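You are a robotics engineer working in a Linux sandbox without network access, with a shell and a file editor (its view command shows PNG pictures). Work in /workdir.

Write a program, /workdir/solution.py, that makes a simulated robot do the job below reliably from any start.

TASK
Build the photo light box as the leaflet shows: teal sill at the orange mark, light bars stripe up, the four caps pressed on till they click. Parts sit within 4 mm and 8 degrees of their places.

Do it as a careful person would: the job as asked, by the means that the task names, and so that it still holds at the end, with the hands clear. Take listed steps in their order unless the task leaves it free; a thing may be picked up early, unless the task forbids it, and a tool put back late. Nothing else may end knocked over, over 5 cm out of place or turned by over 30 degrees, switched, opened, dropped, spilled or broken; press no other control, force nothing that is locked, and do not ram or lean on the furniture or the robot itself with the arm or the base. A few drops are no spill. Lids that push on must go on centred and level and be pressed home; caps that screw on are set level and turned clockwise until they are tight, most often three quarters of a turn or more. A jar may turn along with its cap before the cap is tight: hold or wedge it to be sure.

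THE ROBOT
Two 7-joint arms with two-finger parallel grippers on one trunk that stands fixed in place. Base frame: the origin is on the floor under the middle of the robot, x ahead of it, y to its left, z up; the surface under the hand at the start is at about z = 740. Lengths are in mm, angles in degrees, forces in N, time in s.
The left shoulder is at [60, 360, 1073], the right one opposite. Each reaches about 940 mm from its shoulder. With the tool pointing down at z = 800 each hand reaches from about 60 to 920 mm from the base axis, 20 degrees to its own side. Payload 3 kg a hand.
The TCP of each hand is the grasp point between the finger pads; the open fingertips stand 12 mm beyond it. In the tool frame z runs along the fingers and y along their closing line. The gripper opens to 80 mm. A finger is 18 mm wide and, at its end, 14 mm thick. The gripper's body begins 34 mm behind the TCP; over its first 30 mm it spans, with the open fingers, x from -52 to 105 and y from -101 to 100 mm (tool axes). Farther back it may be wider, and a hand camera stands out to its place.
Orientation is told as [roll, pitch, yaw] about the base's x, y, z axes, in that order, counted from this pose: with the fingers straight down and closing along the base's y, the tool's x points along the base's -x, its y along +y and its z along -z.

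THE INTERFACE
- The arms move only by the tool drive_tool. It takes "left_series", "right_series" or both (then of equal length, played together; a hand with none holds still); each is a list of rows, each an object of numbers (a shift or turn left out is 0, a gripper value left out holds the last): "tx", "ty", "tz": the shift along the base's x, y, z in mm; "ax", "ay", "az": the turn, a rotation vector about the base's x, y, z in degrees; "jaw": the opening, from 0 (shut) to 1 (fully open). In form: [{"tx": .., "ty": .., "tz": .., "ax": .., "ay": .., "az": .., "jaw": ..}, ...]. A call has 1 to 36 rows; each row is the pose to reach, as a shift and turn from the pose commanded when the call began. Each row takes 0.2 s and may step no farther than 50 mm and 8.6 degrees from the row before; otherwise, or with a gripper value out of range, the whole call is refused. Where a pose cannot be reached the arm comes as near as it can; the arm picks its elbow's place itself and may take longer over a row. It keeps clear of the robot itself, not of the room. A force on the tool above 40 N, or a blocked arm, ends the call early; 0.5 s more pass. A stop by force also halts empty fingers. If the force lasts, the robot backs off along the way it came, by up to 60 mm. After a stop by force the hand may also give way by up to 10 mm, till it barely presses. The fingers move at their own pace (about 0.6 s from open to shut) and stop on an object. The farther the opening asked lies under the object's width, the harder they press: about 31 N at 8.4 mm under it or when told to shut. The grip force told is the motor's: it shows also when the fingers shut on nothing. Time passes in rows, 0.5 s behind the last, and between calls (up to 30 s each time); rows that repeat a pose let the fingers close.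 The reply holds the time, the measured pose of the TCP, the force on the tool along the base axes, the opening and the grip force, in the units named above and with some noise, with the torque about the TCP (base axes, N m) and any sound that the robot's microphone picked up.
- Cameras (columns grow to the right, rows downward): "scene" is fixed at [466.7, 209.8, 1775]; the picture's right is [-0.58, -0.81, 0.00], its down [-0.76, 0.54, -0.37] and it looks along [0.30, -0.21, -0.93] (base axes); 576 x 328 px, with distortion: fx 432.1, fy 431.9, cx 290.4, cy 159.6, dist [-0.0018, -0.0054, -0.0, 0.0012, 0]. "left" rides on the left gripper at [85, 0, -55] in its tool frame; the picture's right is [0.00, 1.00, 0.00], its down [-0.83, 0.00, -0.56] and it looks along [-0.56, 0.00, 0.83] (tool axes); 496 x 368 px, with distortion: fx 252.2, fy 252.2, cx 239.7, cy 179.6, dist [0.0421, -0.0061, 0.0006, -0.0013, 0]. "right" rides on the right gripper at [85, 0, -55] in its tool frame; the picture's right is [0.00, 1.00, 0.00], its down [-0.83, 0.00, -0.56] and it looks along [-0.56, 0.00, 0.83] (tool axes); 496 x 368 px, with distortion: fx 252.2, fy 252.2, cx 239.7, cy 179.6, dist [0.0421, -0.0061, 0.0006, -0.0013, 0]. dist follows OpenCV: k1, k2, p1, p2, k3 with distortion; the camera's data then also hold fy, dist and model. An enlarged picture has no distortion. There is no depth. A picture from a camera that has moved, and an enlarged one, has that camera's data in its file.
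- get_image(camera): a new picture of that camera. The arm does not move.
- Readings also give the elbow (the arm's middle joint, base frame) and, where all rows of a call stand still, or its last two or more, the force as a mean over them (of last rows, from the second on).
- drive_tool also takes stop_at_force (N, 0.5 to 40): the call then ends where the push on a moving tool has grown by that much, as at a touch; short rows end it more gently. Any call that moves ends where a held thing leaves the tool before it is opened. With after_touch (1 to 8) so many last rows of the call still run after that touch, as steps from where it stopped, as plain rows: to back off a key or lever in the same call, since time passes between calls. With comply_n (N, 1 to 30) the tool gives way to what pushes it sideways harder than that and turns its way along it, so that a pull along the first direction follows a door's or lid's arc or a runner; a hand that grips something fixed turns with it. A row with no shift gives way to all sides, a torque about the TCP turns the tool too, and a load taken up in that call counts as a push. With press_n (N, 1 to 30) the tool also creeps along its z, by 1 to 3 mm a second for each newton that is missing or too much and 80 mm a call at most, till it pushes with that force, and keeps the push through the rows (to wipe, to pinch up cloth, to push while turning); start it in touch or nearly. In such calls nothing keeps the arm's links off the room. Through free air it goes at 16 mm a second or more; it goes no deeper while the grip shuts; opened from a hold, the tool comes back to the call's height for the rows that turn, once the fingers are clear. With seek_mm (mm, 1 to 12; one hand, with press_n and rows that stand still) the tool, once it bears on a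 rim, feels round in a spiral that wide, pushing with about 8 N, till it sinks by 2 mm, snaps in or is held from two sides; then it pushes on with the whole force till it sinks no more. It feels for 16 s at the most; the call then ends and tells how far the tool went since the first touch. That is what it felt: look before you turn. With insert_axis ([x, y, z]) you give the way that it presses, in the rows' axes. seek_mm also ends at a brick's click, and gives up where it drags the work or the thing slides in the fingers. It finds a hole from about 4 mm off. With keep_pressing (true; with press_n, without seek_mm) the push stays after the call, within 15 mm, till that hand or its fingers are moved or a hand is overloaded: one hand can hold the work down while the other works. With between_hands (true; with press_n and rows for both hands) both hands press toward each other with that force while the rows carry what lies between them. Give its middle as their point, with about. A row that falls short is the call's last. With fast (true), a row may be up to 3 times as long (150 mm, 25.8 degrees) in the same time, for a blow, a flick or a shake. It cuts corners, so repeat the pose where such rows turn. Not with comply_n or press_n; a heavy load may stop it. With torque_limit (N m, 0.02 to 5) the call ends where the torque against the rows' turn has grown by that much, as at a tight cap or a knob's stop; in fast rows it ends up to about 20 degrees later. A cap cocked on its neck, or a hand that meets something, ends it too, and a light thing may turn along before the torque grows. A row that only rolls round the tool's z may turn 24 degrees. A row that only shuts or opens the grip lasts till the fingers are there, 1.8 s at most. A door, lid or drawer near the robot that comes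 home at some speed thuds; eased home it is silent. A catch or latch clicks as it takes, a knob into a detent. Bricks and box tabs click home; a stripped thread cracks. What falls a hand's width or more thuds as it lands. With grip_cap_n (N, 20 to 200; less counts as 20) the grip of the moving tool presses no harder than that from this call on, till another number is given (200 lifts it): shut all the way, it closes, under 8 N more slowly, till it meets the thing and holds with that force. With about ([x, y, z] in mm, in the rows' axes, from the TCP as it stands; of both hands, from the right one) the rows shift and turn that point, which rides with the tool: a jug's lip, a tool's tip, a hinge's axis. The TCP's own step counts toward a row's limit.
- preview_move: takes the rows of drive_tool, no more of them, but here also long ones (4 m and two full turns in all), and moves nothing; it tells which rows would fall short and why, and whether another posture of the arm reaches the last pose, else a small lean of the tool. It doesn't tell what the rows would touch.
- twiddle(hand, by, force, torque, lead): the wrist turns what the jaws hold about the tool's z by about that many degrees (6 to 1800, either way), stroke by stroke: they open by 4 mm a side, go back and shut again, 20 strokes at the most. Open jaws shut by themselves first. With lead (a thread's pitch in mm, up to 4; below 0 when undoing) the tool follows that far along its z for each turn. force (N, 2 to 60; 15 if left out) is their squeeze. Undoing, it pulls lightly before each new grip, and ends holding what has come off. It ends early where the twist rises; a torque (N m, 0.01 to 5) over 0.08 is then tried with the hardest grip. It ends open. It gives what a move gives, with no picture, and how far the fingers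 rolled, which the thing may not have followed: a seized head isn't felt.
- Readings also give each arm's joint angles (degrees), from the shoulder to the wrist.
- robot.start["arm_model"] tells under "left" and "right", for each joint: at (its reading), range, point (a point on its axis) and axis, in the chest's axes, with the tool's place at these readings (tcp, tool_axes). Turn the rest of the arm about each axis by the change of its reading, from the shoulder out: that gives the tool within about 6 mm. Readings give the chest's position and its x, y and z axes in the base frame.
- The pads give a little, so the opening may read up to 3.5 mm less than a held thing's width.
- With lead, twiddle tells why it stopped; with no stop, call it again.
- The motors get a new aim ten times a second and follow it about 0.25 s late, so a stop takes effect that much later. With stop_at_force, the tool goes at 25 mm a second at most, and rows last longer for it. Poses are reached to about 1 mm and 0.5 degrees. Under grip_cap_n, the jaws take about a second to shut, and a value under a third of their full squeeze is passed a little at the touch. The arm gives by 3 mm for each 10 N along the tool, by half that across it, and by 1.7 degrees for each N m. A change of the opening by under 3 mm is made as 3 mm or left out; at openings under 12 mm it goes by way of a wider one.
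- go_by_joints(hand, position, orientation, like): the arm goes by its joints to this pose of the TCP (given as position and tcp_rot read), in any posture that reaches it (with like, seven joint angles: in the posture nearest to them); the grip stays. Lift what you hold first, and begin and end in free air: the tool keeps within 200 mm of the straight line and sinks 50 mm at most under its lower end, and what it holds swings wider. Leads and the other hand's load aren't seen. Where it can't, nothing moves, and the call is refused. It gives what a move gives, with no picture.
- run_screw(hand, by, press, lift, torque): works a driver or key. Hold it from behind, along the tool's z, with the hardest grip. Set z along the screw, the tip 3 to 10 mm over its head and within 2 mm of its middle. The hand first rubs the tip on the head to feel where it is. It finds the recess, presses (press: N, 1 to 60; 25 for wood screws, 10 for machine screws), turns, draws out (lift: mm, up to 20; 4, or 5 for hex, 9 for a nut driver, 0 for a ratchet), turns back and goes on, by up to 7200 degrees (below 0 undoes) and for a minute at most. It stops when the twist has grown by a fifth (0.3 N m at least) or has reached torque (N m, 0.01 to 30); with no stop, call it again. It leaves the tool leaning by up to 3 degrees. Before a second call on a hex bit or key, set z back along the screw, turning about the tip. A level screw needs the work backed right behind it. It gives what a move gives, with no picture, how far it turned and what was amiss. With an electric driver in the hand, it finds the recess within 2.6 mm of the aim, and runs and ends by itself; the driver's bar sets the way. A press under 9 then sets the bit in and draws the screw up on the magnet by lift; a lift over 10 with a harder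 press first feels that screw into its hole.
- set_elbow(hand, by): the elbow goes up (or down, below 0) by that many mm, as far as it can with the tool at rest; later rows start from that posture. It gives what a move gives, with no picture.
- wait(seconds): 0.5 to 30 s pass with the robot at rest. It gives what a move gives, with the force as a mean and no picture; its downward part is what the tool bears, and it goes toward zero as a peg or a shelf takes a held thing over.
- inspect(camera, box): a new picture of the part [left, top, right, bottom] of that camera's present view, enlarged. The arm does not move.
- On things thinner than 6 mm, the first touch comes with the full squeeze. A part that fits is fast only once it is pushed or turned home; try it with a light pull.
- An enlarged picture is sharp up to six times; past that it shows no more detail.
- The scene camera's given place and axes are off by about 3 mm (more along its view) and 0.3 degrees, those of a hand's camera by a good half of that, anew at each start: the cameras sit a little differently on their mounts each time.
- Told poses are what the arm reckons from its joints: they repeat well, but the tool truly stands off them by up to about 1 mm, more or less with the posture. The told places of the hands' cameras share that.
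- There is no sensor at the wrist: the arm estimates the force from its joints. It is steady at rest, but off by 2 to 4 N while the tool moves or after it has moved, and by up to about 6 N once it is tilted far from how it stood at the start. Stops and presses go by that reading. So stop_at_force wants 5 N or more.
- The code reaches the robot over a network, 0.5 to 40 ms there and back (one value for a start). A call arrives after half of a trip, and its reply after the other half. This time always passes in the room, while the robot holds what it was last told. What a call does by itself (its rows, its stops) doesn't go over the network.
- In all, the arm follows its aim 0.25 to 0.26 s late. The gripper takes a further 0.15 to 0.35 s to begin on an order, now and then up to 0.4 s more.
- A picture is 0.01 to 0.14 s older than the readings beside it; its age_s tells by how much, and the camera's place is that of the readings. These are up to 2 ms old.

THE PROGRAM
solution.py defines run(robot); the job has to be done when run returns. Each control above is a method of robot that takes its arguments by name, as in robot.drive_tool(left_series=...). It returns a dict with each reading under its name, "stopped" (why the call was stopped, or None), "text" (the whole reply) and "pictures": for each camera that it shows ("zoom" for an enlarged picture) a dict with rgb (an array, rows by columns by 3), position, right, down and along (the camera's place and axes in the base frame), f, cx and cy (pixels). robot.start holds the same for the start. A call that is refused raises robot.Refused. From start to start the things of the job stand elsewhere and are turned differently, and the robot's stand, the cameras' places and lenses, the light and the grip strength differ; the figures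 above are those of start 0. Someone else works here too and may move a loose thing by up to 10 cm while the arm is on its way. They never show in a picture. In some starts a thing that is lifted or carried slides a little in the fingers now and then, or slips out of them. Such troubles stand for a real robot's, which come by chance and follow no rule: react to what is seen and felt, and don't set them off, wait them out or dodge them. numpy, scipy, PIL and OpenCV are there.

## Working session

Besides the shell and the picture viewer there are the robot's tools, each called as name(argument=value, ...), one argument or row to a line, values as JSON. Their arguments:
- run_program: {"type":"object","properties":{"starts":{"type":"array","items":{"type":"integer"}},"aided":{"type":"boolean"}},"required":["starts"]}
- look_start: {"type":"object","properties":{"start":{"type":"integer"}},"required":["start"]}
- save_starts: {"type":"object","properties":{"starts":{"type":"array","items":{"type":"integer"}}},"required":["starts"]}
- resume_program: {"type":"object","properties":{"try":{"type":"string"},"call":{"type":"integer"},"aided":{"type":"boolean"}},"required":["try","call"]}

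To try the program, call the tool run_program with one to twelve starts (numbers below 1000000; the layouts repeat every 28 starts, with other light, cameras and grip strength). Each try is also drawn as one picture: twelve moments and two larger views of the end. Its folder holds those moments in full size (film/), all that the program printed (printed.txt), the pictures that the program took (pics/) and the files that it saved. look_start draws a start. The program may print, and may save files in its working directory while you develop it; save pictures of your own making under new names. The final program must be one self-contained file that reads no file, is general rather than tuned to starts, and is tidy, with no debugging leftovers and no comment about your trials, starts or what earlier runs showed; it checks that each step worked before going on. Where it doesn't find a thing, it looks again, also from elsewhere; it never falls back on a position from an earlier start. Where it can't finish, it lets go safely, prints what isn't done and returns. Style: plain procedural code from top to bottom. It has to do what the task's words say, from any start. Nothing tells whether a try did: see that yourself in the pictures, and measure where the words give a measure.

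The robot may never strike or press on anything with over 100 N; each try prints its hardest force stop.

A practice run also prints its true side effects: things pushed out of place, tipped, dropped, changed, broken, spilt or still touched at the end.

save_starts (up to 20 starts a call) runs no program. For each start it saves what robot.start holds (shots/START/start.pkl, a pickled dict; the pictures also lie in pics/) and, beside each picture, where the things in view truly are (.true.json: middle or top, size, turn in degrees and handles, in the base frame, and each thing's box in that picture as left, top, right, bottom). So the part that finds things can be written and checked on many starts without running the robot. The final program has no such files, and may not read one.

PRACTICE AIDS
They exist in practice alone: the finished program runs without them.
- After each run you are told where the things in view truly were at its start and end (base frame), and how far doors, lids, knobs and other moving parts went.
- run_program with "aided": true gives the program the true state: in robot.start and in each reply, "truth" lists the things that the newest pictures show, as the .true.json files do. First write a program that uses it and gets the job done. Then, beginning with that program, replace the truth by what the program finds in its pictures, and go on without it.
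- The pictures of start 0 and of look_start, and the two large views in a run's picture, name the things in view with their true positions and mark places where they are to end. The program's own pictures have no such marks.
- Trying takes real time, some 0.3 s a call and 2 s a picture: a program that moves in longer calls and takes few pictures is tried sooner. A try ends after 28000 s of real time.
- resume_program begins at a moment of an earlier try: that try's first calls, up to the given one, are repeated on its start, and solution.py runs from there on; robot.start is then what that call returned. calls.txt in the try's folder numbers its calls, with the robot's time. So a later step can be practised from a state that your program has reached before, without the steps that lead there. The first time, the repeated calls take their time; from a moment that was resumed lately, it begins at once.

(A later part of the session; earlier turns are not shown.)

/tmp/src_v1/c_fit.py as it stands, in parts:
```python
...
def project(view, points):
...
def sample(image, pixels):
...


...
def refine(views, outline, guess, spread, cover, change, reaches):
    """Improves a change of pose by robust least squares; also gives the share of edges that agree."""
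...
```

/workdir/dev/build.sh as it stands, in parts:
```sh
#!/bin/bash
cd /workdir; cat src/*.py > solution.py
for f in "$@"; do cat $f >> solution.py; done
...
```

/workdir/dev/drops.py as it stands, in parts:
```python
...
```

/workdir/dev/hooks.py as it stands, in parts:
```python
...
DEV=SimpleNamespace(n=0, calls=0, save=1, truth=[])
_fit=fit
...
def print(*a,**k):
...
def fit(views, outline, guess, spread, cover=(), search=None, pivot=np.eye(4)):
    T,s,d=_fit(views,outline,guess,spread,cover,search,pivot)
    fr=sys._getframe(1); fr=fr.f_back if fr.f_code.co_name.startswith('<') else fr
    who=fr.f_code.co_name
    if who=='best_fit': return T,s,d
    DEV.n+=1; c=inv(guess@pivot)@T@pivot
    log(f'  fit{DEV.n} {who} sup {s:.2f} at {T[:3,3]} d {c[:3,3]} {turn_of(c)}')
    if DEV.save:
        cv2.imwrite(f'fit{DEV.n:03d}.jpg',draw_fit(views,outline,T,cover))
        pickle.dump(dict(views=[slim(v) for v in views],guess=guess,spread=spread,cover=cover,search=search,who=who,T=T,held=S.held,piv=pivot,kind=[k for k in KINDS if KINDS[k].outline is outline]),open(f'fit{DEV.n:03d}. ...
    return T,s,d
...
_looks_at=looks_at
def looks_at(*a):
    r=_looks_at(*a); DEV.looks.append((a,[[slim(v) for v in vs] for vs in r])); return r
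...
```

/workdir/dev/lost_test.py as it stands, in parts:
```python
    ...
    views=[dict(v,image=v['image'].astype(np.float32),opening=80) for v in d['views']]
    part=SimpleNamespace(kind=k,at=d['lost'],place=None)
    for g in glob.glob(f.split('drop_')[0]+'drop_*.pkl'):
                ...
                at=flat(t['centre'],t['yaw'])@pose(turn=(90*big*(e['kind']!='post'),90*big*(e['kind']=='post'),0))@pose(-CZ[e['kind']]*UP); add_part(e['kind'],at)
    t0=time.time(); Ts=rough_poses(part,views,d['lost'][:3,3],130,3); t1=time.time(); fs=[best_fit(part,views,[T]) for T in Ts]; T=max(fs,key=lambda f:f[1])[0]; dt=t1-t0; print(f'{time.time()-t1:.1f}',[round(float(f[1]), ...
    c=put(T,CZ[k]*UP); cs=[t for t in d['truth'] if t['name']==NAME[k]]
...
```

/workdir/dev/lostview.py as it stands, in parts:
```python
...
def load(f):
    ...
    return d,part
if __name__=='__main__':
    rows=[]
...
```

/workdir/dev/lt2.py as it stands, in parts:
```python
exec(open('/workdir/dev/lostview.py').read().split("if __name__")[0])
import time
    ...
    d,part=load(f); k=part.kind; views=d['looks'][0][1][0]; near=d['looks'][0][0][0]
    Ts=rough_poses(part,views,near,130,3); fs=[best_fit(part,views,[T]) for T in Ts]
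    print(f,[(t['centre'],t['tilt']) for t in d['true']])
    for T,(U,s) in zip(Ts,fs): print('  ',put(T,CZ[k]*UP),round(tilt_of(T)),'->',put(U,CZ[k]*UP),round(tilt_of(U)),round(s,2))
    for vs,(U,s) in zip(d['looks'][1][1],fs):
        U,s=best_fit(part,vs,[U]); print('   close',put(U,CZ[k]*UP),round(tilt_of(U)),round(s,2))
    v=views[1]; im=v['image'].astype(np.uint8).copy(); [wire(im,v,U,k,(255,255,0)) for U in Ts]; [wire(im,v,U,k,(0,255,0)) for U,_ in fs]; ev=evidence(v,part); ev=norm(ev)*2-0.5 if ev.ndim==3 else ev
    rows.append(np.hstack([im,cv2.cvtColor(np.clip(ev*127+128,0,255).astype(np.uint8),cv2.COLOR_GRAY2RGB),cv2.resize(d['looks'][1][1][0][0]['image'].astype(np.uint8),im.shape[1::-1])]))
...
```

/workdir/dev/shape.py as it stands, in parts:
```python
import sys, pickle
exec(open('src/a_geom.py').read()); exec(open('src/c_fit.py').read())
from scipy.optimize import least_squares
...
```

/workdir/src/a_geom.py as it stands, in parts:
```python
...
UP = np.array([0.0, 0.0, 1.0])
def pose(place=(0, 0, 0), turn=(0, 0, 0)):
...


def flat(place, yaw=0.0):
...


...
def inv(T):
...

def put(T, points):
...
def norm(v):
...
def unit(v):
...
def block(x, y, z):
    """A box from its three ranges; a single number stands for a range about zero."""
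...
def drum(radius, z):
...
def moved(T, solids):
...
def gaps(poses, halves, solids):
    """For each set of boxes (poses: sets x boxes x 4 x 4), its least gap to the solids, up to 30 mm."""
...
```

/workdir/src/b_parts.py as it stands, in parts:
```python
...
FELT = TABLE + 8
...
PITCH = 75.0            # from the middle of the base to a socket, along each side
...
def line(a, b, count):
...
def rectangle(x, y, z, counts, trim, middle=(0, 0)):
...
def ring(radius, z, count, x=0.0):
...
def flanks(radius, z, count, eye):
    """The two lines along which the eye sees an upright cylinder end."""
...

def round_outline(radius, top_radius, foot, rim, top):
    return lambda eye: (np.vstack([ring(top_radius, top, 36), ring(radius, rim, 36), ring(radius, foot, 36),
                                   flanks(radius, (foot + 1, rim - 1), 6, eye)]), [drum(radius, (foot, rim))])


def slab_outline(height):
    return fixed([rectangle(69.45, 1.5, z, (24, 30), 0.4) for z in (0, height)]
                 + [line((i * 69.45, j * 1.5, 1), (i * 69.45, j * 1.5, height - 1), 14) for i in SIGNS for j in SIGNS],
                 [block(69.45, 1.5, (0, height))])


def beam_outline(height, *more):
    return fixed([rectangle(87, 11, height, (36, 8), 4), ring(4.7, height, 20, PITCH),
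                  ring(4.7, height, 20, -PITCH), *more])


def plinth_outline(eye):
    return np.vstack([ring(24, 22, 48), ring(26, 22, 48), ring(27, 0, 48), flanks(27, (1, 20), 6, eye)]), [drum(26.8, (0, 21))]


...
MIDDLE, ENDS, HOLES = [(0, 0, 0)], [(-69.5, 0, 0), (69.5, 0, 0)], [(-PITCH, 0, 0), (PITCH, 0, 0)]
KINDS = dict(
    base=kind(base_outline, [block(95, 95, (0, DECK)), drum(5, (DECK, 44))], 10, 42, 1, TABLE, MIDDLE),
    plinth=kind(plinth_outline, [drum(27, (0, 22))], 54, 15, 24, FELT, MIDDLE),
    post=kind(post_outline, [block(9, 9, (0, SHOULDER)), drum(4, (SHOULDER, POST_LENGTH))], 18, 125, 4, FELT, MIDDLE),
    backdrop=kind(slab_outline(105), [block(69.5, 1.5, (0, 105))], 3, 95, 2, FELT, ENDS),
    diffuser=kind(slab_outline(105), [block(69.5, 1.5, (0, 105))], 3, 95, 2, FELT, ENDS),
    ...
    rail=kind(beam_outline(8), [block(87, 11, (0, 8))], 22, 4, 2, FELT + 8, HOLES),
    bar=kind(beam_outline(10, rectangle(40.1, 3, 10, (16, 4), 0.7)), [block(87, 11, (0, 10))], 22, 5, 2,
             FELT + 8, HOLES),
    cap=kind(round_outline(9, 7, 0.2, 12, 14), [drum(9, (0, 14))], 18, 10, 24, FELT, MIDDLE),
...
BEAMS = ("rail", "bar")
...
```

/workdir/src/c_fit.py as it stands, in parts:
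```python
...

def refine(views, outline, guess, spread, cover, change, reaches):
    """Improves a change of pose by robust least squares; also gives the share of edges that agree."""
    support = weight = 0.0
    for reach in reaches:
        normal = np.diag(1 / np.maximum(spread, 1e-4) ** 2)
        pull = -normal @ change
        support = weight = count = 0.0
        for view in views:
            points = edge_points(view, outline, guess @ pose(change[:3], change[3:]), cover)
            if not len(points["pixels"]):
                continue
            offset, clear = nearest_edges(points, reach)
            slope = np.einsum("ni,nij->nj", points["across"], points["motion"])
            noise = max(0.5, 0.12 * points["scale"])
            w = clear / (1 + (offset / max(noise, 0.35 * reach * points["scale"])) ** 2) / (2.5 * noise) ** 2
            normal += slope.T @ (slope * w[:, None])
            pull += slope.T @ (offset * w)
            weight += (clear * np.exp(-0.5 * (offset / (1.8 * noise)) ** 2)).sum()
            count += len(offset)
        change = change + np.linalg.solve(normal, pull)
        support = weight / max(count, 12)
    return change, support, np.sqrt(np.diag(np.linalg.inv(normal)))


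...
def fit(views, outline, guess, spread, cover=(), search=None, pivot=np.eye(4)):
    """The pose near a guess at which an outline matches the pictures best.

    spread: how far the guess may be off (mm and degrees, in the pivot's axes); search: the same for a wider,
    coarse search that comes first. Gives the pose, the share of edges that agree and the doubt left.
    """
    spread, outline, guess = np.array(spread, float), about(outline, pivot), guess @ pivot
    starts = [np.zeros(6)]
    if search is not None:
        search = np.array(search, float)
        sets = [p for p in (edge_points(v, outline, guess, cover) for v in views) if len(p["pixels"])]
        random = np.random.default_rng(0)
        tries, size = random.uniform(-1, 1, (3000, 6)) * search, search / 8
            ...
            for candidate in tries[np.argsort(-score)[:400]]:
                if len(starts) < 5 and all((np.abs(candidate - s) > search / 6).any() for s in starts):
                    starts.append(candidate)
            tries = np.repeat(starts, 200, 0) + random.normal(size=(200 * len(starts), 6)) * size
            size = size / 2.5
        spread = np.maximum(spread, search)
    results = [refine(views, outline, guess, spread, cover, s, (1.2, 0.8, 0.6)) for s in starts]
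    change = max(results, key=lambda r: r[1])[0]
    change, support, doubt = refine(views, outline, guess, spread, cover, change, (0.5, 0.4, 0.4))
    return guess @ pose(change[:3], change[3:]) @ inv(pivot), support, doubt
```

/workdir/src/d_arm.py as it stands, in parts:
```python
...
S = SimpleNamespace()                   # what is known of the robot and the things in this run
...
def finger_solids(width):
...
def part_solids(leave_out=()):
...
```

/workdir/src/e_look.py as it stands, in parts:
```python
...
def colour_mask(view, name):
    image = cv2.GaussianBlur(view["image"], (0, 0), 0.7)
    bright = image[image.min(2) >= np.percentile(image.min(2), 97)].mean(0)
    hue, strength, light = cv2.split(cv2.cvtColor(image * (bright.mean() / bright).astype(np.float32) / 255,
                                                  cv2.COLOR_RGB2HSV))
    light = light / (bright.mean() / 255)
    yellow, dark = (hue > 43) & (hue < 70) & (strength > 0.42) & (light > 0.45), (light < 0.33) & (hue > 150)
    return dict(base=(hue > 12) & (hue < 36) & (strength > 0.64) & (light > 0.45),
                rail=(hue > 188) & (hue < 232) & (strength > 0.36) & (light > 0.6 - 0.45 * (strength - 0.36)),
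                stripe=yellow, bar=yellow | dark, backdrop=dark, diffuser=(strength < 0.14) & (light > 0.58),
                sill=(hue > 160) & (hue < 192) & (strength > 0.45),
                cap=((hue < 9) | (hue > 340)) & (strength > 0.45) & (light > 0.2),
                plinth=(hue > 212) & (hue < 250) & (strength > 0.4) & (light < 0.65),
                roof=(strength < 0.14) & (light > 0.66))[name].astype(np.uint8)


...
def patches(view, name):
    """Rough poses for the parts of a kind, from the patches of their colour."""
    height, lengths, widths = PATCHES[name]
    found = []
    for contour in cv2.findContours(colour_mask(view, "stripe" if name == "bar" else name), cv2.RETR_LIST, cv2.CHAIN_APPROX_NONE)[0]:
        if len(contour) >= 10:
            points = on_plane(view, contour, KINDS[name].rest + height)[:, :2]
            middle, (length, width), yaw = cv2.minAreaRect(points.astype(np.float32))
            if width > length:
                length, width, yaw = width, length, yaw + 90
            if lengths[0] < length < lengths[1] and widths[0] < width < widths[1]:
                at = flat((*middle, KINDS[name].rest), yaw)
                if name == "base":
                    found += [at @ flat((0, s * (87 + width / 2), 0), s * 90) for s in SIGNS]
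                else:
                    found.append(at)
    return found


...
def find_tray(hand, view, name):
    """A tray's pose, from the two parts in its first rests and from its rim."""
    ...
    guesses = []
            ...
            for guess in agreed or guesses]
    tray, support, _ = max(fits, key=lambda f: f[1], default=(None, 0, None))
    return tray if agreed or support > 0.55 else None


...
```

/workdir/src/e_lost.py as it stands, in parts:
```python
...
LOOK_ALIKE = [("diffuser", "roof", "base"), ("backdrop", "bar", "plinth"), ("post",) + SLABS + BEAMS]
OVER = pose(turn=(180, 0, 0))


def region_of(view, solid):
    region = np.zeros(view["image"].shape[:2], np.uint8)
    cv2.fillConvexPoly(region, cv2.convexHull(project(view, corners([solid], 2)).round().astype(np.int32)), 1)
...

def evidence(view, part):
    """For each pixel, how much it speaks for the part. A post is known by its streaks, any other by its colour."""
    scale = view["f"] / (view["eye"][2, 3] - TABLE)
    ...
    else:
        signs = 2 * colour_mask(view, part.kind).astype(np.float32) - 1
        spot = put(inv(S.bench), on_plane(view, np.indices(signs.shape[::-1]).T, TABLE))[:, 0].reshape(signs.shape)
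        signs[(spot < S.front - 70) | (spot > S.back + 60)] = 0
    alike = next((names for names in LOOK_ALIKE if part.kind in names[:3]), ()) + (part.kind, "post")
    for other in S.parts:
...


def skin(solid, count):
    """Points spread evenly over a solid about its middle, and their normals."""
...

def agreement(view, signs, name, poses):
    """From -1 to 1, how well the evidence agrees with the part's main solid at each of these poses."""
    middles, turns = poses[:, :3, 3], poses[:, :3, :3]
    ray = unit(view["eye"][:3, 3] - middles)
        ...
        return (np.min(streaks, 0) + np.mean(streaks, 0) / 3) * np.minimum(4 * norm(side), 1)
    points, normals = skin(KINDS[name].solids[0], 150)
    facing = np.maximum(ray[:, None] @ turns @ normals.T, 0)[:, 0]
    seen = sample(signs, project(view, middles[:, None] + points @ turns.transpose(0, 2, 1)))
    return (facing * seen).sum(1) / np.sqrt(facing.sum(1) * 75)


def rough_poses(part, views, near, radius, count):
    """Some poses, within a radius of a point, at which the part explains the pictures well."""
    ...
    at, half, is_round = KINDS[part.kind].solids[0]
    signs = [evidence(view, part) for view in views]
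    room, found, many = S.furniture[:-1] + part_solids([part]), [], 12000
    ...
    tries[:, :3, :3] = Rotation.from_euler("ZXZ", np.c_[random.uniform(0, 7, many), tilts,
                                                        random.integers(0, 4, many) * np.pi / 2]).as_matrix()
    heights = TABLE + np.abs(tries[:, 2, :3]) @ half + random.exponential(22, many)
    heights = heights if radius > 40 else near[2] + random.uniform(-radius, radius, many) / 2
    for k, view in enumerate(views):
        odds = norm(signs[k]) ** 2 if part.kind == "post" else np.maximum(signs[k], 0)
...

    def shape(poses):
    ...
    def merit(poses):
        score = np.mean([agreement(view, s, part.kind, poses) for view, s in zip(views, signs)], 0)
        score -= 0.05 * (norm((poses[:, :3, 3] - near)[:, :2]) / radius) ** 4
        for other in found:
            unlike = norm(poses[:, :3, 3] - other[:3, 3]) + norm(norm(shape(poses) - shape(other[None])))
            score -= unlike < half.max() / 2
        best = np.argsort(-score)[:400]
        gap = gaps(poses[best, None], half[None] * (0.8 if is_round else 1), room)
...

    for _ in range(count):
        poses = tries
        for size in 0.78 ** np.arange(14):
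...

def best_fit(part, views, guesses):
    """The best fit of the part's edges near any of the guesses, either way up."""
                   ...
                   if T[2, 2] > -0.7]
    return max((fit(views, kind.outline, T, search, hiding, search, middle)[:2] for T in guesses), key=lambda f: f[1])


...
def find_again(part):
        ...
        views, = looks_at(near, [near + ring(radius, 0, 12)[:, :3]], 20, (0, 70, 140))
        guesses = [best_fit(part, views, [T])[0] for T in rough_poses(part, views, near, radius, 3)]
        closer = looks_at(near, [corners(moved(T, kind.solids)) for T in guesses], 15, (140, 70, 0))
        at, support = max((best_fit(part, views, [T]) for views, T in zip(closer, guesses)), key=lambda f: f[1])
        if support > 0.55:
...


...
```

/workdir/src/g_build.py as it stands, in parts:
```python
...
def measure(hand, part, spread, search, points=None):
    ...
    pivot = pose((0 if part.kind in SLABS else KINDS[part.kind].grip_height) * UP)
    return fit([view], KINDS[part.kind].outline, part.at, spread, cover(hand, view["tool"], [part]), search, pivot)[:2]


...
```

View /workdir/m.png

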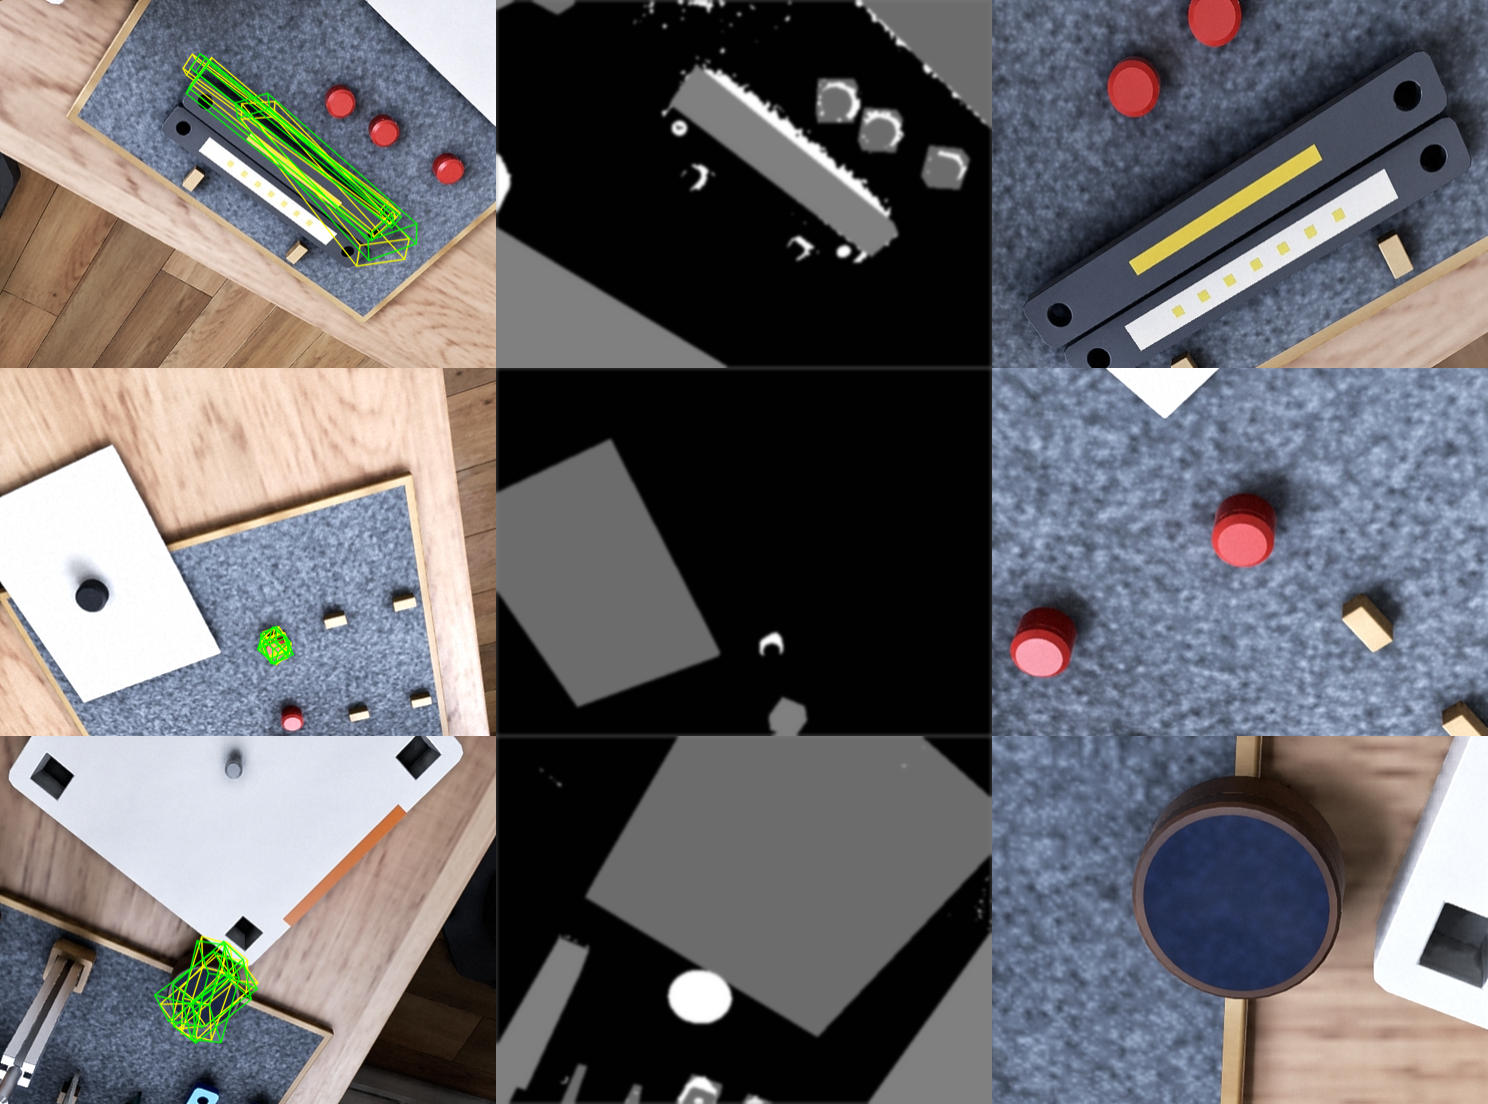

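```bash
cd /workdir && grep -l "left the tool" runs/01[347]*/log.txt runs/01[347]*/printed.txt 2>/dev/null | while read f; do echo $f $(grep -B40 "left the tool" $f | grep PLAN | tail -1); done; python3 dev/drops.py 016 | cut -c1-130; python3 - <<'EOF'
exec(open('/workdir/dev/lostview.py').read().split("if __name__")[0])
d,part=load('runs/017_start5/lost_390_bar.pkl')
v=d['looks'][1][1][0][0]
T=flat((757,116,758),-50)
u,w=np.meshgrid(np.arange(-100,100,0.2),np.arange(-20,20,0.2))
im=sample(v['image'],project(v,put(T,np.c_[u.ravel(),w.ravel(),0*u.ravel()])).reshape(*u.shape,2))
m=im.min(2)>190
n,l,st,c=cv2.connectedComponentsWithStats(m.astype(np.uint8)); k=1+st[1:,4].argmax()
print(cv2.minAreaRect(np.c_[u[l==k],w[l==k]].astype(np.float32)))
EOF
```

```text
runs/013_start5/log.txt PLAN post left 0.7 -10 [ 0. 0. 125.] 0 0
runs/014_start10/log.txt PLAN plinth left 0.8 0 [ 0. 0. 15.] 0 0
runs/014_start11/log.txt PLAN cap right 5.4 0 [ 0. 0. 10.] 0 0
runs/014_start14/log.txt PLAN diffuser left 0.3 0 [ 0. 0. 95.] 0 0
runs/014_start8/log.txt PLAN diffuser left 1.1 0 [ 0. 0. 95.] -4 0
runs/017_start16/log.txt PLAN plinth right 0.5 0 [ 0. 0. 15.] 0 0
runs/017_start5/log.txt PLAN bar left 1.4 0 [0. 0. 5.] 0 0
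runs/013_start5/printed.txt
runs/014_start11/printed.txt
runs/014_start14/printed.txt
runs/014_start8/printed.txt
backdrop start1   0  row 5 lost-origin [  1   0 196] rest-origin [ 41  -6 -46] tilt 74 z [739.0, 770.0]
backdrop start4   0  row 2 lost-origin [ -8   2 140] rest-origin [-27   2   0] tilt 39 z [759.0, 842.0]
backdrop start6   0  row 3 lost-origin [  9  -1 164] rest-origin [  4  -2 -37] tilt 90 z [762.0, 765.0]
bar      start0   4  row 8 lost-origin [ -1 234 142] rest-origin [ -1 183  11] tilt 13 z [748.0, 796.0]
bar      start1   3  row 3 lost-origin [  0   0 159] rest-origin [1 0 0] tilt 0 z [756.0, 766.0]
bar      start12  4  row 1 lost-origin [  0   0 116] rest-origin [0 0 0] tilt 0 z [756.0, 766.0]
bar      start2   6  row 3 lost-origin [ -1  -1 159] rest-origin [ 0  1 -1] tilt 0 z [756.0, 766.0]
bar      start3   4  row 1 lost-origin [  0  -1 115] rest-origin [ 0 -1  0] tilt 0 z [756.0, 766.0]
bar      start4   3  row 5 lost-origin [29 66 62] rest-origin [19 44  4] tilt 14 z [747.0, 783.0]
bar      start6   3  row11 lost-origin [ 48 113 174] rest-origin [ 8 75 -2] tilt 175 z [746.0, 772.0]
bar      start8   5  row12 lost-origin [ 37 145 175] rest-origin [25 94 -8] tilt 0 z [748.0, 758.0]
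bar      start9   6  row 1 lost-origin [  0  -1 115] rest-origin [ 1 -1  0] tilt 0 z [756.0, 766.0]
cap      start0   2  row 3 lost-origin [  0   0 166] NOT SEEN
cap      start0   3  row 3 lost-origin [  0  -1 165] NOT SEEN
cap      start12  2  row12 lost-origin [-110  280  176] NOT SEEN
cap      start12  3  row 4 lost-origin [  0   0 183] NOT SEEN
cap      start2   4  row 9 lost-origin [  1  70 182] NOT SEEN
cap      start2   5  row12 lost-origin [  0 153 182] NOT SEEN
cap      start3   2  row 4 lost-origin [-69 114 106] NOT SEEN
cap      start3   3  row 8 lost-origin [  3  51 182] NOT SEEN
cap      start4   1  row 5 lost-origin [-64 140 120] NOT SEEN
cap      start4   2  row 5 lost-origin [-64 153 107] NOT SEEN
cap      start6   1  row 7 lost-origin [-80 200 112] NOT SEEN
cap      start6   2  row11 lost-origin [ 10 119 181] NOT SEEN
cap      start8   3  row 7 lost-origin [-98 165 154] NOT SEEN
cap      start8   4  row12 lost-origin [ 17 164 182] NOT SEEN
cap      start9   4  row12 lost-origin [ 15 159 182] NOT SEEN
cap      start9   5  row 2 lost-origin [  0   0 146] rest-origin [ 2 -1  0] tilt 0 z [748.0, 762.0]
diffuser start0   1  row 2 lost-origin [-25 -84  59] rest-origin [-63 -58 -25] tilt 101 z [759.0, 792.0]
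diffuser start12  1  row 5 lost-origin [ -7 -15 166] rest-origin [-3  1  0] tilt 7 z [748.0, 852.0]
diffuser start3   1  row 3 lost-origin [-46 -98  85] rest-origin [-60 -55 -25] tilt 102 z [762.0, 790.0]
diffuser start8   2  row10 lost-origin [-35 -51 195] rest-origin [-55 -17 -35] tilt 78 z [749.0, 782.0]
plinth   start1   6  row10 lost-origin [ -61 -169   61] rest-origin [ -59 -169   24] tilt 0 z [772.0, 794.0]
plinth   start12  7  row 8 lost-origin [   2 -169   92] rest-origin [  -3 -105    9] tilt 90 z [729.0, 805.0]
plinth   start2   9  row11 lost-origin [ -79 -196   92] rest-origin [ -67 -170   30] tilt 14 z [769.0, 809.0]
plinth   start3   7  row12 lost-origin [ -84 -158   60] rest-origin [ -84 -159   24] tilt 0 z [772.0, 794.0]
plinth   start4   6  row12 lost-origin [  84 -169   64] rest-origin [  85 -169   27] tilt 0 z [772.0, 794.0]
plinth   start6   6  row11 lost-origin [ -47 -154   62] rest-origin [ -48 -155   30] tilt 11 z [772.0, 804.0]
plinth   start8   8  row 1 lost-origin [  1 -17  60] rest-origin [ 0 -1  0] tilt 0 z [748.0, 770.0]
plinth   start9   9  row 0 lost-origin [-3  0 30] rest-origin [-3 -1  0] tilt 13 z [738.0, 775.0]
post     start0   10 row10 lost-origin [-147  152   78] rest-origin [-110  108   23] tilt 0 z [772.0, 931.0]
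post     start0   8  row 6 lost-origin [-50 -82  49] rest-origin [-49 -81  -3] tilt 0 z [746.0, 905.0]
post     start0   9  row 2 lost-origin [-8 14 79] rest-origin [ 2  0 -1] tilt 0 z [748.0, 907.0]
post     start1   7  row 1 lost-origin [-14  33  49] rest-origin [ 1 -1 -1] tilt 0 z [748.0, 907.0]
post     start1   8  row 0 lost-origin [ 0  0 30] rest-origin [ 1  0 -1] tilt 0 z [748.0, 907.0]
post     start1   9  row 6 lost-origin [-63  69  79] rest-origin [-45  50  -9] tilt 0 z [740.0, 899.0]
post     start12  10 row 4 lost-origin [-37 -92  50] rest-origin [-16 -40  -8] tilt 0 z [740.0, 899.0]
post     start12  8  row 7 lost-origin [-169   75   48] rest-origin [-126   55   -9] tilt 0 z [740.0, 899.0]
post     start12  9  row 2 lost-origin [-43  39  49] rest-origin [-34 110 -79] tilt 90 z [740.0, 758.0]
post     start2   10 row 0 lost-origin [ 0  0 30] rest-origin [ 1 -1 -2] tilt 0 z [748.0, 907.0]
post     start3   10 row 6 lost-origin [ -64 -142   49] rest-origin [ -46 -101   -9] tilt 0 z [740.0, 899.0]
post     start3   8  row 2 lost-origin [-44  29  48] rest-origin [-107   14  -71] tilt 90 z [748.0, 766.0]
post     start3   9  row 9 lost-origin [-215  102   49] rest-origin [-173   81   -9] tilt 0 z [740.0, 899.0]
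post     start4   7  row 1 lost-origin [ 0  0 79] rest-origin [ 0 -1 -1] tilt 0 z [748.0, 907.0]
post     start4   8  row10 lost-origin [-110  232   49] rest-origin [-95 203  -9] tilt 0 z [740.0, 899.0]
post     start4   9  row 8 lost-origin [-56 -65  49] rest-origin [ -26 -124   -8] tilt 0 z [740.0, 899.0]
post     start6   7  row 5 lost-origin [-40 -76  49] rest-origin [ 36 -50 -60] tilt 103 z [741.0, 796.0]
post     start6   8  row 7 lost-origin [-70  97  79] rest-origin [-42  56  -9] tilt 0 z [740.0, 899.0]
post     start6   9  row12 lost-origin [-144  116   48] rest-origin [-144  116   -3] tilt 0 z [746.0, 905.0]
post     start8   11 row 9 lost-origin [-205  -69   48] rest-origin [-180  -61   23] tilt 0 z [772.0, 931.0]
post     start8   9  row 0 lost-origin [-1  0 30] rest-origin [-1  0  0] tilt 0 z [748.0, 907.0]
post     start9   10 row11 lost-origin [-156  185   79] rest-origin [-122  147   24] tilt 0 z [772.0, 931.0]
post     start9   11 row12 lost-origin [-189  168   79] rest-origin [-191  148   24] tilt 0 z [772.0, 931.0]
post     start9   12 row10 lost-origin [ -91 -226   49] rest-origin [-114 -187   24] tilt 0 z [772.0, 931.0]
rail     start1   4  row 8 lost-origin [  36 -165  135] rest-origin [  30 -142   -8] tilt 0 z [748.0, 756.0]
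rail     start12  5  row 7 lost-origin [  4 -33 175] rest-origin [0 0 1] tilt 0 z [756.0, 764.0]
rail     start2   7  row 3 lost-origin [  0  -1 159] rest-origin [ 0 -2  0] tilt 0 z [756.0, 764.0]
rail     start4   4  row 8 lost-origin [  6 -33 175] rest-origin [  3 -21   0] tilt 0 z [756.0, 764.0]
rail     start6   4  row10 lost-origin [  34 -283  141] rest-origin [  30 -235   16] tilt 0 z [772.0, 780.0]
rail     start8   6  row 6 lost-origin [  2 -17 175] rest-origin [0 1 0] tilt 0 z [756.0, 764.0]
rail     start9   7  row 2 lost-origin [  9 -87  64] rest-origin [  6 -50   0] tilt 5 z [748.0, 772.0]
roof     start0   6  row 3 lost-origin [  0   0 168] rest-origin [ 2 -1  0] tilt 0 z [748.0, 774.0]
roof     start1   5  row 7 lost-origin [ -7  15 202] rest-origin [1 1 0] tilt 0 z [748.0, 774.0]
roof     start12  6  row 9 lost-origin [-23  47 203] rest-origin [-14  31   4] tilt 4 z [747.0, 783.0]
roof     start2   8  row 6 lost-origin [ -1   0 203] rest-origin [-1  0  0] tilt 0 z [748.0, 774.0]
roof     start3   6  row 0 lost-origin [-1  0 30] rest-origin [0 0 0] tilt 0 z [748.0, 774.0]
roof     start4   5  row 7 lost-origin [ -7  15 203] rest-origin [0 2 0] tilt 0 z [748.0, 774.0]
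roof     start6   5  row 9 lost-origin [-21  45 203] rest-origin [-12  29   0] tilt 0 z [748.0, 774.0]
roof     start8   7  row 0 lost-origin [-1  0 30] rest-origin [0 0 0] tilt 0 z [748.0, 774.0]
roof     start9   8  row 7 lost-origin [ -6  13 207] rest-origin [ 3 -3  0] tilt 4 z [738.0, 776.0]
sill     start2   3  row 8 lost-origin [-28 -70 165] rest-origin [ -8 -39  -4] tilt 39 z [747.0, 771.0]
sill     start9   3  row 0 lost-origin [ 0  0 30] rest-origin [ 0 -1  0] tilt 3 z [748.0, 776.0]
((1.0010261535644531, -0.6609354019165039), (116.02381896972656, 12.027200698852539), 0.12789234519004822)
```

```bash
cd /workdir && cat > dev/sub.py <<'EOF'
def sub(path, old, new):
    s=open(path).read(); assert s.count(old)==1,(path,old,s.count(old)); open(path,'w').write(s.replace(old,new))
def cut(path, start, end, new):
    s=open(path).read(); a=s.index(start); b=s.index(end,a) if end else len(s); open(path,'w').write(s[:a]+new+s[b:])
EOF
python3 - <<'EOF'
exec(open('dev/sub.py').read())
b='src/b_parts.py'
cut(b,'def round_outline','def slab_outline','''def round_outline(radius, top_radius, foot, rim, top, hole=4.5):
    return lambda eye: (np.vstack([ring(top_radius, top, 36), ring(radius, rim, 36), ring(radius, foot, 36),
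                                   ring(hole, foot, 24), flanks(radius, (foot + 1, rim - 1), 6, eye)]),
                        [drum(radius, (foot, rim))])


''')
cut(b,'def beam_outline','def plinth_outline','''def beam_outline(height, above=(), below=()):
    """The edges of the face that the eye sees, with the marks on it; from the side, also the other face's near edge."""
    def outline(eye):
        z, marks = (height, above) if eye[2] > height / 2 else (0, below)
        rows = [rectangle(87, 11, z, (36, 8), 4), ring(4.7, z, 20, PITCH), ring(4.7, z, 20, -PITCH), *marks]
        if abs(eye[1]) > 1.5 * abs(eye[2]):
            rows.append(line((-83, 11 * np.sign(eye[1]), height - z), (83, 11 * np.sign(eye[1]), height - z), 36))
        return np.vstack(rows), ()
    return outline


''')
sub(b,'''    bar=kind(beam_outline(10, rectangle(40.1, 3, 10, (16, 4), 0.7)), [block(87, 11, (0, 10))], 22, 5, 2,
             FELT + 8, HOLES),''','''    bar=kind(beam_outline(10, [rectangle(40.1, 3, 10, (16, 4), 0.7)], [rectangle(58, 6, 0, (20, 4), 0.7)]),
             [block(87, 11, (0, 10))], 22, 5, 2, FELT + 8, HOLES),''')
c='src/c_fit.py'
sub(c,'def refine(views, outline, guess, spread, cover, change, reaches):','def refine(views, outline, guess, spread, cover, change, reaches):')
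sub(c,'''    support = weight = 0.0
    for reach in reaches:''','''    for reach in reaches:''')
sub(c,'''        support = weight = count = 0.0
''','''        weight = count = 0.0
''')
sub(c,'''        support = weight / max(count, 12)
    return change, support, np.sqrt(np.diag(np.linalg.inv(normal)))''','''    return change, weight / max(count, 12, 25 * len(views) - 25)''')
sub(c,"Gives the pose, the share of edges that agree and the doubt left.","Gives the pose and the share of edges that agree.")
sub(c,'''    change, support, doubt = refine''','''    change, support = refine''')
sub(c,"@ inv(pivot), support, doubt","@ inv(pivot), support")
import re,glob
for f in glob.glob('src/*.py'):
    s=open(f).read()
    s=re.sub(r'(\w+, \w+), _ = (fit|max)\(',r'\1 = \2(',s).replace('default=(None, 0, None)','default=(None, 0)').replace('search, pivot)[:2]','search, pivot)').replace('search, middle)[:2]','search, middle)')
    open(f,'w').write(s)
sub('dev/hooks.py','T,s,d=_fit(','T,s=_fit('); sub('dev/hooks.py',"return T,s,d\n    DEV","return T,s\n    DEV"); sub('dev/hooks.py',"    return T,s,d\n","    return T,s\n")
e='src/e_look.py'
sub(e,'''    yellow, dark = (hue > 43) & (hue < 70) & (strength > 0.42) & (light > 0.45), (light < 0.33) & (hue > 150)
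''','')
sub(e,'''                stripe=yellow, bar=yellow | dark, backdrop=dark, diffuser=(strength < 0.14) & (light > 0.58),
''','''                bar=(hue > 43) & (hue < 70) & (strength > 0.42) & (light > 0.45),
                backdrop=(light < 0.33) & (hue > 150), diffuser=(strength < 0.14) & (light > 0.58),
''')
sub(e,'cap=((hue < 9) | (hue > 340)) & (strength > 0.45) & (light > 0.2),','cap=(((hue < 9) & (strength > 0.45)) | ((hue > 338) & (strength > 0.27))) & (light > 0.2),')
sub(e,'''    for contour in cv2.findContours(colour_mask(view, "stripe" if name == "bar" else name), cv2.RETR_LIST, cv2.CHAIN_APPROX_NONE)[0]:''','''    for contour in cv2.findContours(colour_mask(view, name), cv2.RETR_LIST, cv2.CHAIN_APPROX_NONE)[0]:''')
l='src/e_lost.py'
sub(l,'''OVER = pose(turn=(180, 0, 0))
''','''OVER = pose(turn=(180, 0, 0))
# Parts that are known by a patch on one face: the patch's colour and its shape.
MARKS = dict(plinth=[("plinth", drum(24, (21.9, 22)))],
             bar=[("bar", block(40, 3, (9.9, 10))), ("diffuser", block(58, 6, (0, 0.1)))])
''')
sub(l,'''def evidence(view, part):
    """For each pixel, how much it speaks for the part. A post is known by its streaks, any other by its colour."""''','''def evidence(view, part, colour):
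    """For each pixel, how much it speaks for the part. A post is known by its streaks, any other by a colour."""''')
sub(l,"colour_mask(view, part.kind)","colour_mask(view, colour)")
sub(l,"if part.kind in names[:3]), ()) + (part.kind, \"post\")","if colour in names[:3]), ()) + (part.kind, \"post\")")
cut(l,'def agreement','    middles, turns','''def agreement(view, signs, name, mark, poses):
    """From -1 to 1, how well the evidence agrees with a solid of the part at each of these poses of its middle."""
''')
sub(l,'''    points, normals = skin(KINDS[name].solids[0], 150)
    facing = np.maximum(ray[:, None] @ turns @ normals.T, 0)[:, 0]
    seen = sample(signs, project(view, middles[:, None] + points @ turns.transpose(0, 2, 1)))
    return (facing * seen).sum(1) / np.sqrt(facing.sum(1) * 75)''','''    points, normals = skin(mark, 150)
    offset = (mark[0] - KINDS[name].solids[0][0])[:3, 3]
    facing = np.maximum(ray[:, None] @ turns @ normals.T, 0)[:, 0] * (normals @ offset >= 0)
    seen = sample(signs, project(view, middles[:, None] + (points + offset) @ turns.transpose(0, 2, 1)))
    return (facing * seen).sum(1) / np.sqrt(facing.sum(1) * 75 + 1)''')
sub(l,"def rough_poses(part, views, near, radius, count):","def rough_poses(part, views, near, radius, colour, mark):")
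sub(l,"evidence(view, part) for","evidence(view, part, colour) for")
sub(l,'''                                                        random.integers(0, 4, many) * np.pi / 2]).as_matrix()
''','''                                                        random.integers(0, 4, many) * np.pi / 2]).as_matrix()
    tries = tries @ OVER if mark[0][2, 3] < at[2, 3] else tries
''')
sub(l,'''    heights = heights if radius > 40 else near[2] + random.uniform(-radius, radius, many) / 2
''','')
sub(l,"agreement(view, s, part.kind, poses)","agreement(view, s, part.kind, mark, poses)")
sub(l,'''            unlike = norm(poses[:, :3, 3] - other[:3, 3]) + norm(norm(shape(poses) - shape(other[None])))
            score -= unlike < half.max() / 2
''','''            apart, unlike = norm(poses[:, :3, 3] - other[:3, 3]), norm(norm(shape(poses) - shape(other[None])))
            score -= apart < half.max() if is_round else apart + unlike < half.max() / 2
''')
sub(l,"    for _ in range(count):\n","    for _ in range(2 if is_round or part.kind in MARKS else 3):\n")
cut(l,'def best_fit','def looks_at','''def ways_to_lie(name, at):
    """Poses that are hard to tell from this one by colour alone."""
    middle, _, is_round = KINDS[name].solids[0]
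    centre = at @ middle
    level = pose(centre[:3, 3])
    level[:3, :3] = np.c_[centre[:3, 0], unit(np.cross(UP, centre[:3, 0])), np.zeros(3)]
    level[:3, 2] = np.cross(level[:3, 0], level[:3, 1])
    poses = [centre, centre @ OVER]
    if is_round:
        level = pose(centre[:3, 3])
        poses += [level, level @ OVER] + [level @ flat((0, 0, 0), yaw) @ pose(turn=(0, 90, 0)) for yaw in range(0, 360, 45)]
    elif name in BEAMS:
        poses += [level @ pose(turn=(roll, 0, 0)) for roll in (0, 90, 180, 270)]
    elif name == "post":
        poses = [T @ pose((0, 0, z), (0, 0, yaw)) for T in poses for z in (-12, -4, 4, 12) for yaw in (0, 45)]
    lowest = dict(post=-0.7, bar=-2, cap=-2, plinth=-2).get(name, -0.01)
    return [T @ inv(middle) for T in poses if T[2, 2] > lowest]


def best_fit(part, views, guess):
    """The best fit of the part's edges near a guess, in a pose that no other part takes up."""
    kind = KINDS[part.kind]
    middle, half, is_round = kind.solids[0]
    hiding = S.holders + part_solids([part])
    for view in views:
        hiding = hiding + moved(view["tool"], finger_solids(view["opening"]))
    search = np.r_[4, 4, 4, np.minimum(np.degrees(4 / np.sqrt(half @ half - half ** 2)), 20)]
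    search[5] *= kind.turns < 24
    fits = [fit(views, kind.outline, T, search, hiding, search, middle) for T in ways_to_lie(part.kind, guess)]
    room = gaps(np.array([[T @ middle] for T, _ in fits]), half[None] * (0.7 if is_round else 1),
                S.furniture[:1] + part_solids([part]))
    return max(((T, support * (gap > -4)) for (T, support), gap in zip(fits, room)), key=lambda f: f[1])


''')
sub(l,'''        guesses = [best_fit(part, views, [T])[0] for T in rough_poses(part, views, near, radius, 3)]
''','''        guesses = [best_fit(part, views, T)[0] for colour, mark in MARKS.get(part.kind, [(part.kind, kind.solids[0])])
                   for T in rough_poses(part, views, near, radius, colour, mark)]
''')
sub(l,"best_fit(part, views, [T]) for views, T in","best_fit(part, views, T) for views, T in")
sub('dev/lt2.py',"Ts=rough_poses(part,views,near,130,3); fs=[best_fit(part,views,[T]) for T in Ts]","Ts=[T for c,m in MARKS.get(k,[(k,KINDS[k].solids[0])]) for T in rough_poses(part,views,near,130,c,m)]; fs=[best_fit(part,views,T) for T in Ts]")
sub('dev/lt2.py',"""    for vs,(U,s) in zip(d['looks'][1][1],fs):
        U,s=best_fit(part,vs,[U]);""","""    for vs,(U,s) in zip([d['looks'][1][1][0]]*9,fs):
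        U,s=best_fit(part,vs,U);""")
sub('dev/lt2.py',"evidence(v,part)","evidence(v,part,k)")
sub('dev/lost_test.py',"Ts=rough_poses(part,views,d['lost'][:3,3],130,3); t1=time.time(); fs=[best_fit(part,views,[T]) for T in Ts]","Ts=[T for c,m in MARKS.get(k,[(k,KINDS[k].solids[0])]) for T in rough_poses(part,views,d['lost'][:3,3],130,c,m)]; t1=time.time(); fs=[best_fit(part,views,T) for T in Ts]")
sub('dev/lost_test.py',"evidence(v,part)","evidence(v,part,k)")
sub('dev/lost_test.py',"part=SimpleNamespace(kind=k,at=d['lost'],place=None)","part=SimpleNamespace(kind=k,at=d['lost'],place=None); [setattr(p,'lost',False) for p in S.parts]")
EOF
grep -n "support, _\|\[:2\] for\|)\[1\]" src/*.py; OMP_NUM_THREADS=1 python3 dev/lt2.py runs/017_start5/lost_390_bar.pkl runs/017_start9/lost*.pkl runs/017_start16/lost_84*.pkl
```

```text
src/e_look.py:187:    agreed = [a for a in guesses[:2] for b in guesses[2:] if norm(a[:3, 3] - b[:3, 3]) < 12]
src/e_look.py:314:    base = misfit(x)[1]
src/g_build.py:48:    return fit([picture(hand, put(at, [corner]), 7)], fixed([edge]), at, (0.4, 0.3, 0.4, 0, 0, 0))[1]
src/g_build.py:58:    return pose((0, -put(in_hand, KINDS[name].grip_height * UP)[1], 0)) @ in_hand
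src/g_build.py:84:    if not close_in(hand, at @ reach, out) or measure(hand, part, part.spread / 6, part.spread / 6)[1] < 0.3:
runs/017_start5/lost_390_bar.pkl [([757.0, 116.0, 753.0], 180)]
   [764.8 117.7 773.6] 129 -> [762.  114.2 777.5] 68 0.28
   [761.9 117.8 781.5] 117 -> [762.9 117.3 780.6] 9 0.37
   [757.2 114.9 753.6] 178 -> [757.3 115.2 753.7] 179 0.92
   [760.4 119.3 769.7] 167 -> [761.1 117.5 767.1] 169 0.57
   close [757.8 114.4 779.6] 108 0.22
   close [763.2 117.1 782.4] 172 0.25
   close [757.3 115.  753.8] 179 0.88
   close [759.9 117.1 763.7] 172 0.49
runs/017_start9/lost_507_cap.pkl []
   [ 681.7 -397.7  755.5] 80 -> [ 681.9 -398.   755.2] 1 0.89
   [ 680.7 -400.9  763.8] 70 -> [ 681.9 -398.   755.3] 1 0.89
   close [ 681.9 -397.9  755.1] 1 0.81
   close [ 681.9 -397.9  755.1] 1 0.81
runs/017_start16/lost_84_plinth.pkl [([682.0, 20.0, 759.0], 0)]
   [682.7  19.5 757.9] 9 -> [681.9  20.6 759.3] 0 0.83
   [675.4  15.5 783.6] 70 -> [681.5  18.8 783.5] 119 0.45
   close [681.8  20.5 759.7] 0 0.7
   close [681.8  20.2 784. ] 119 0.3
```

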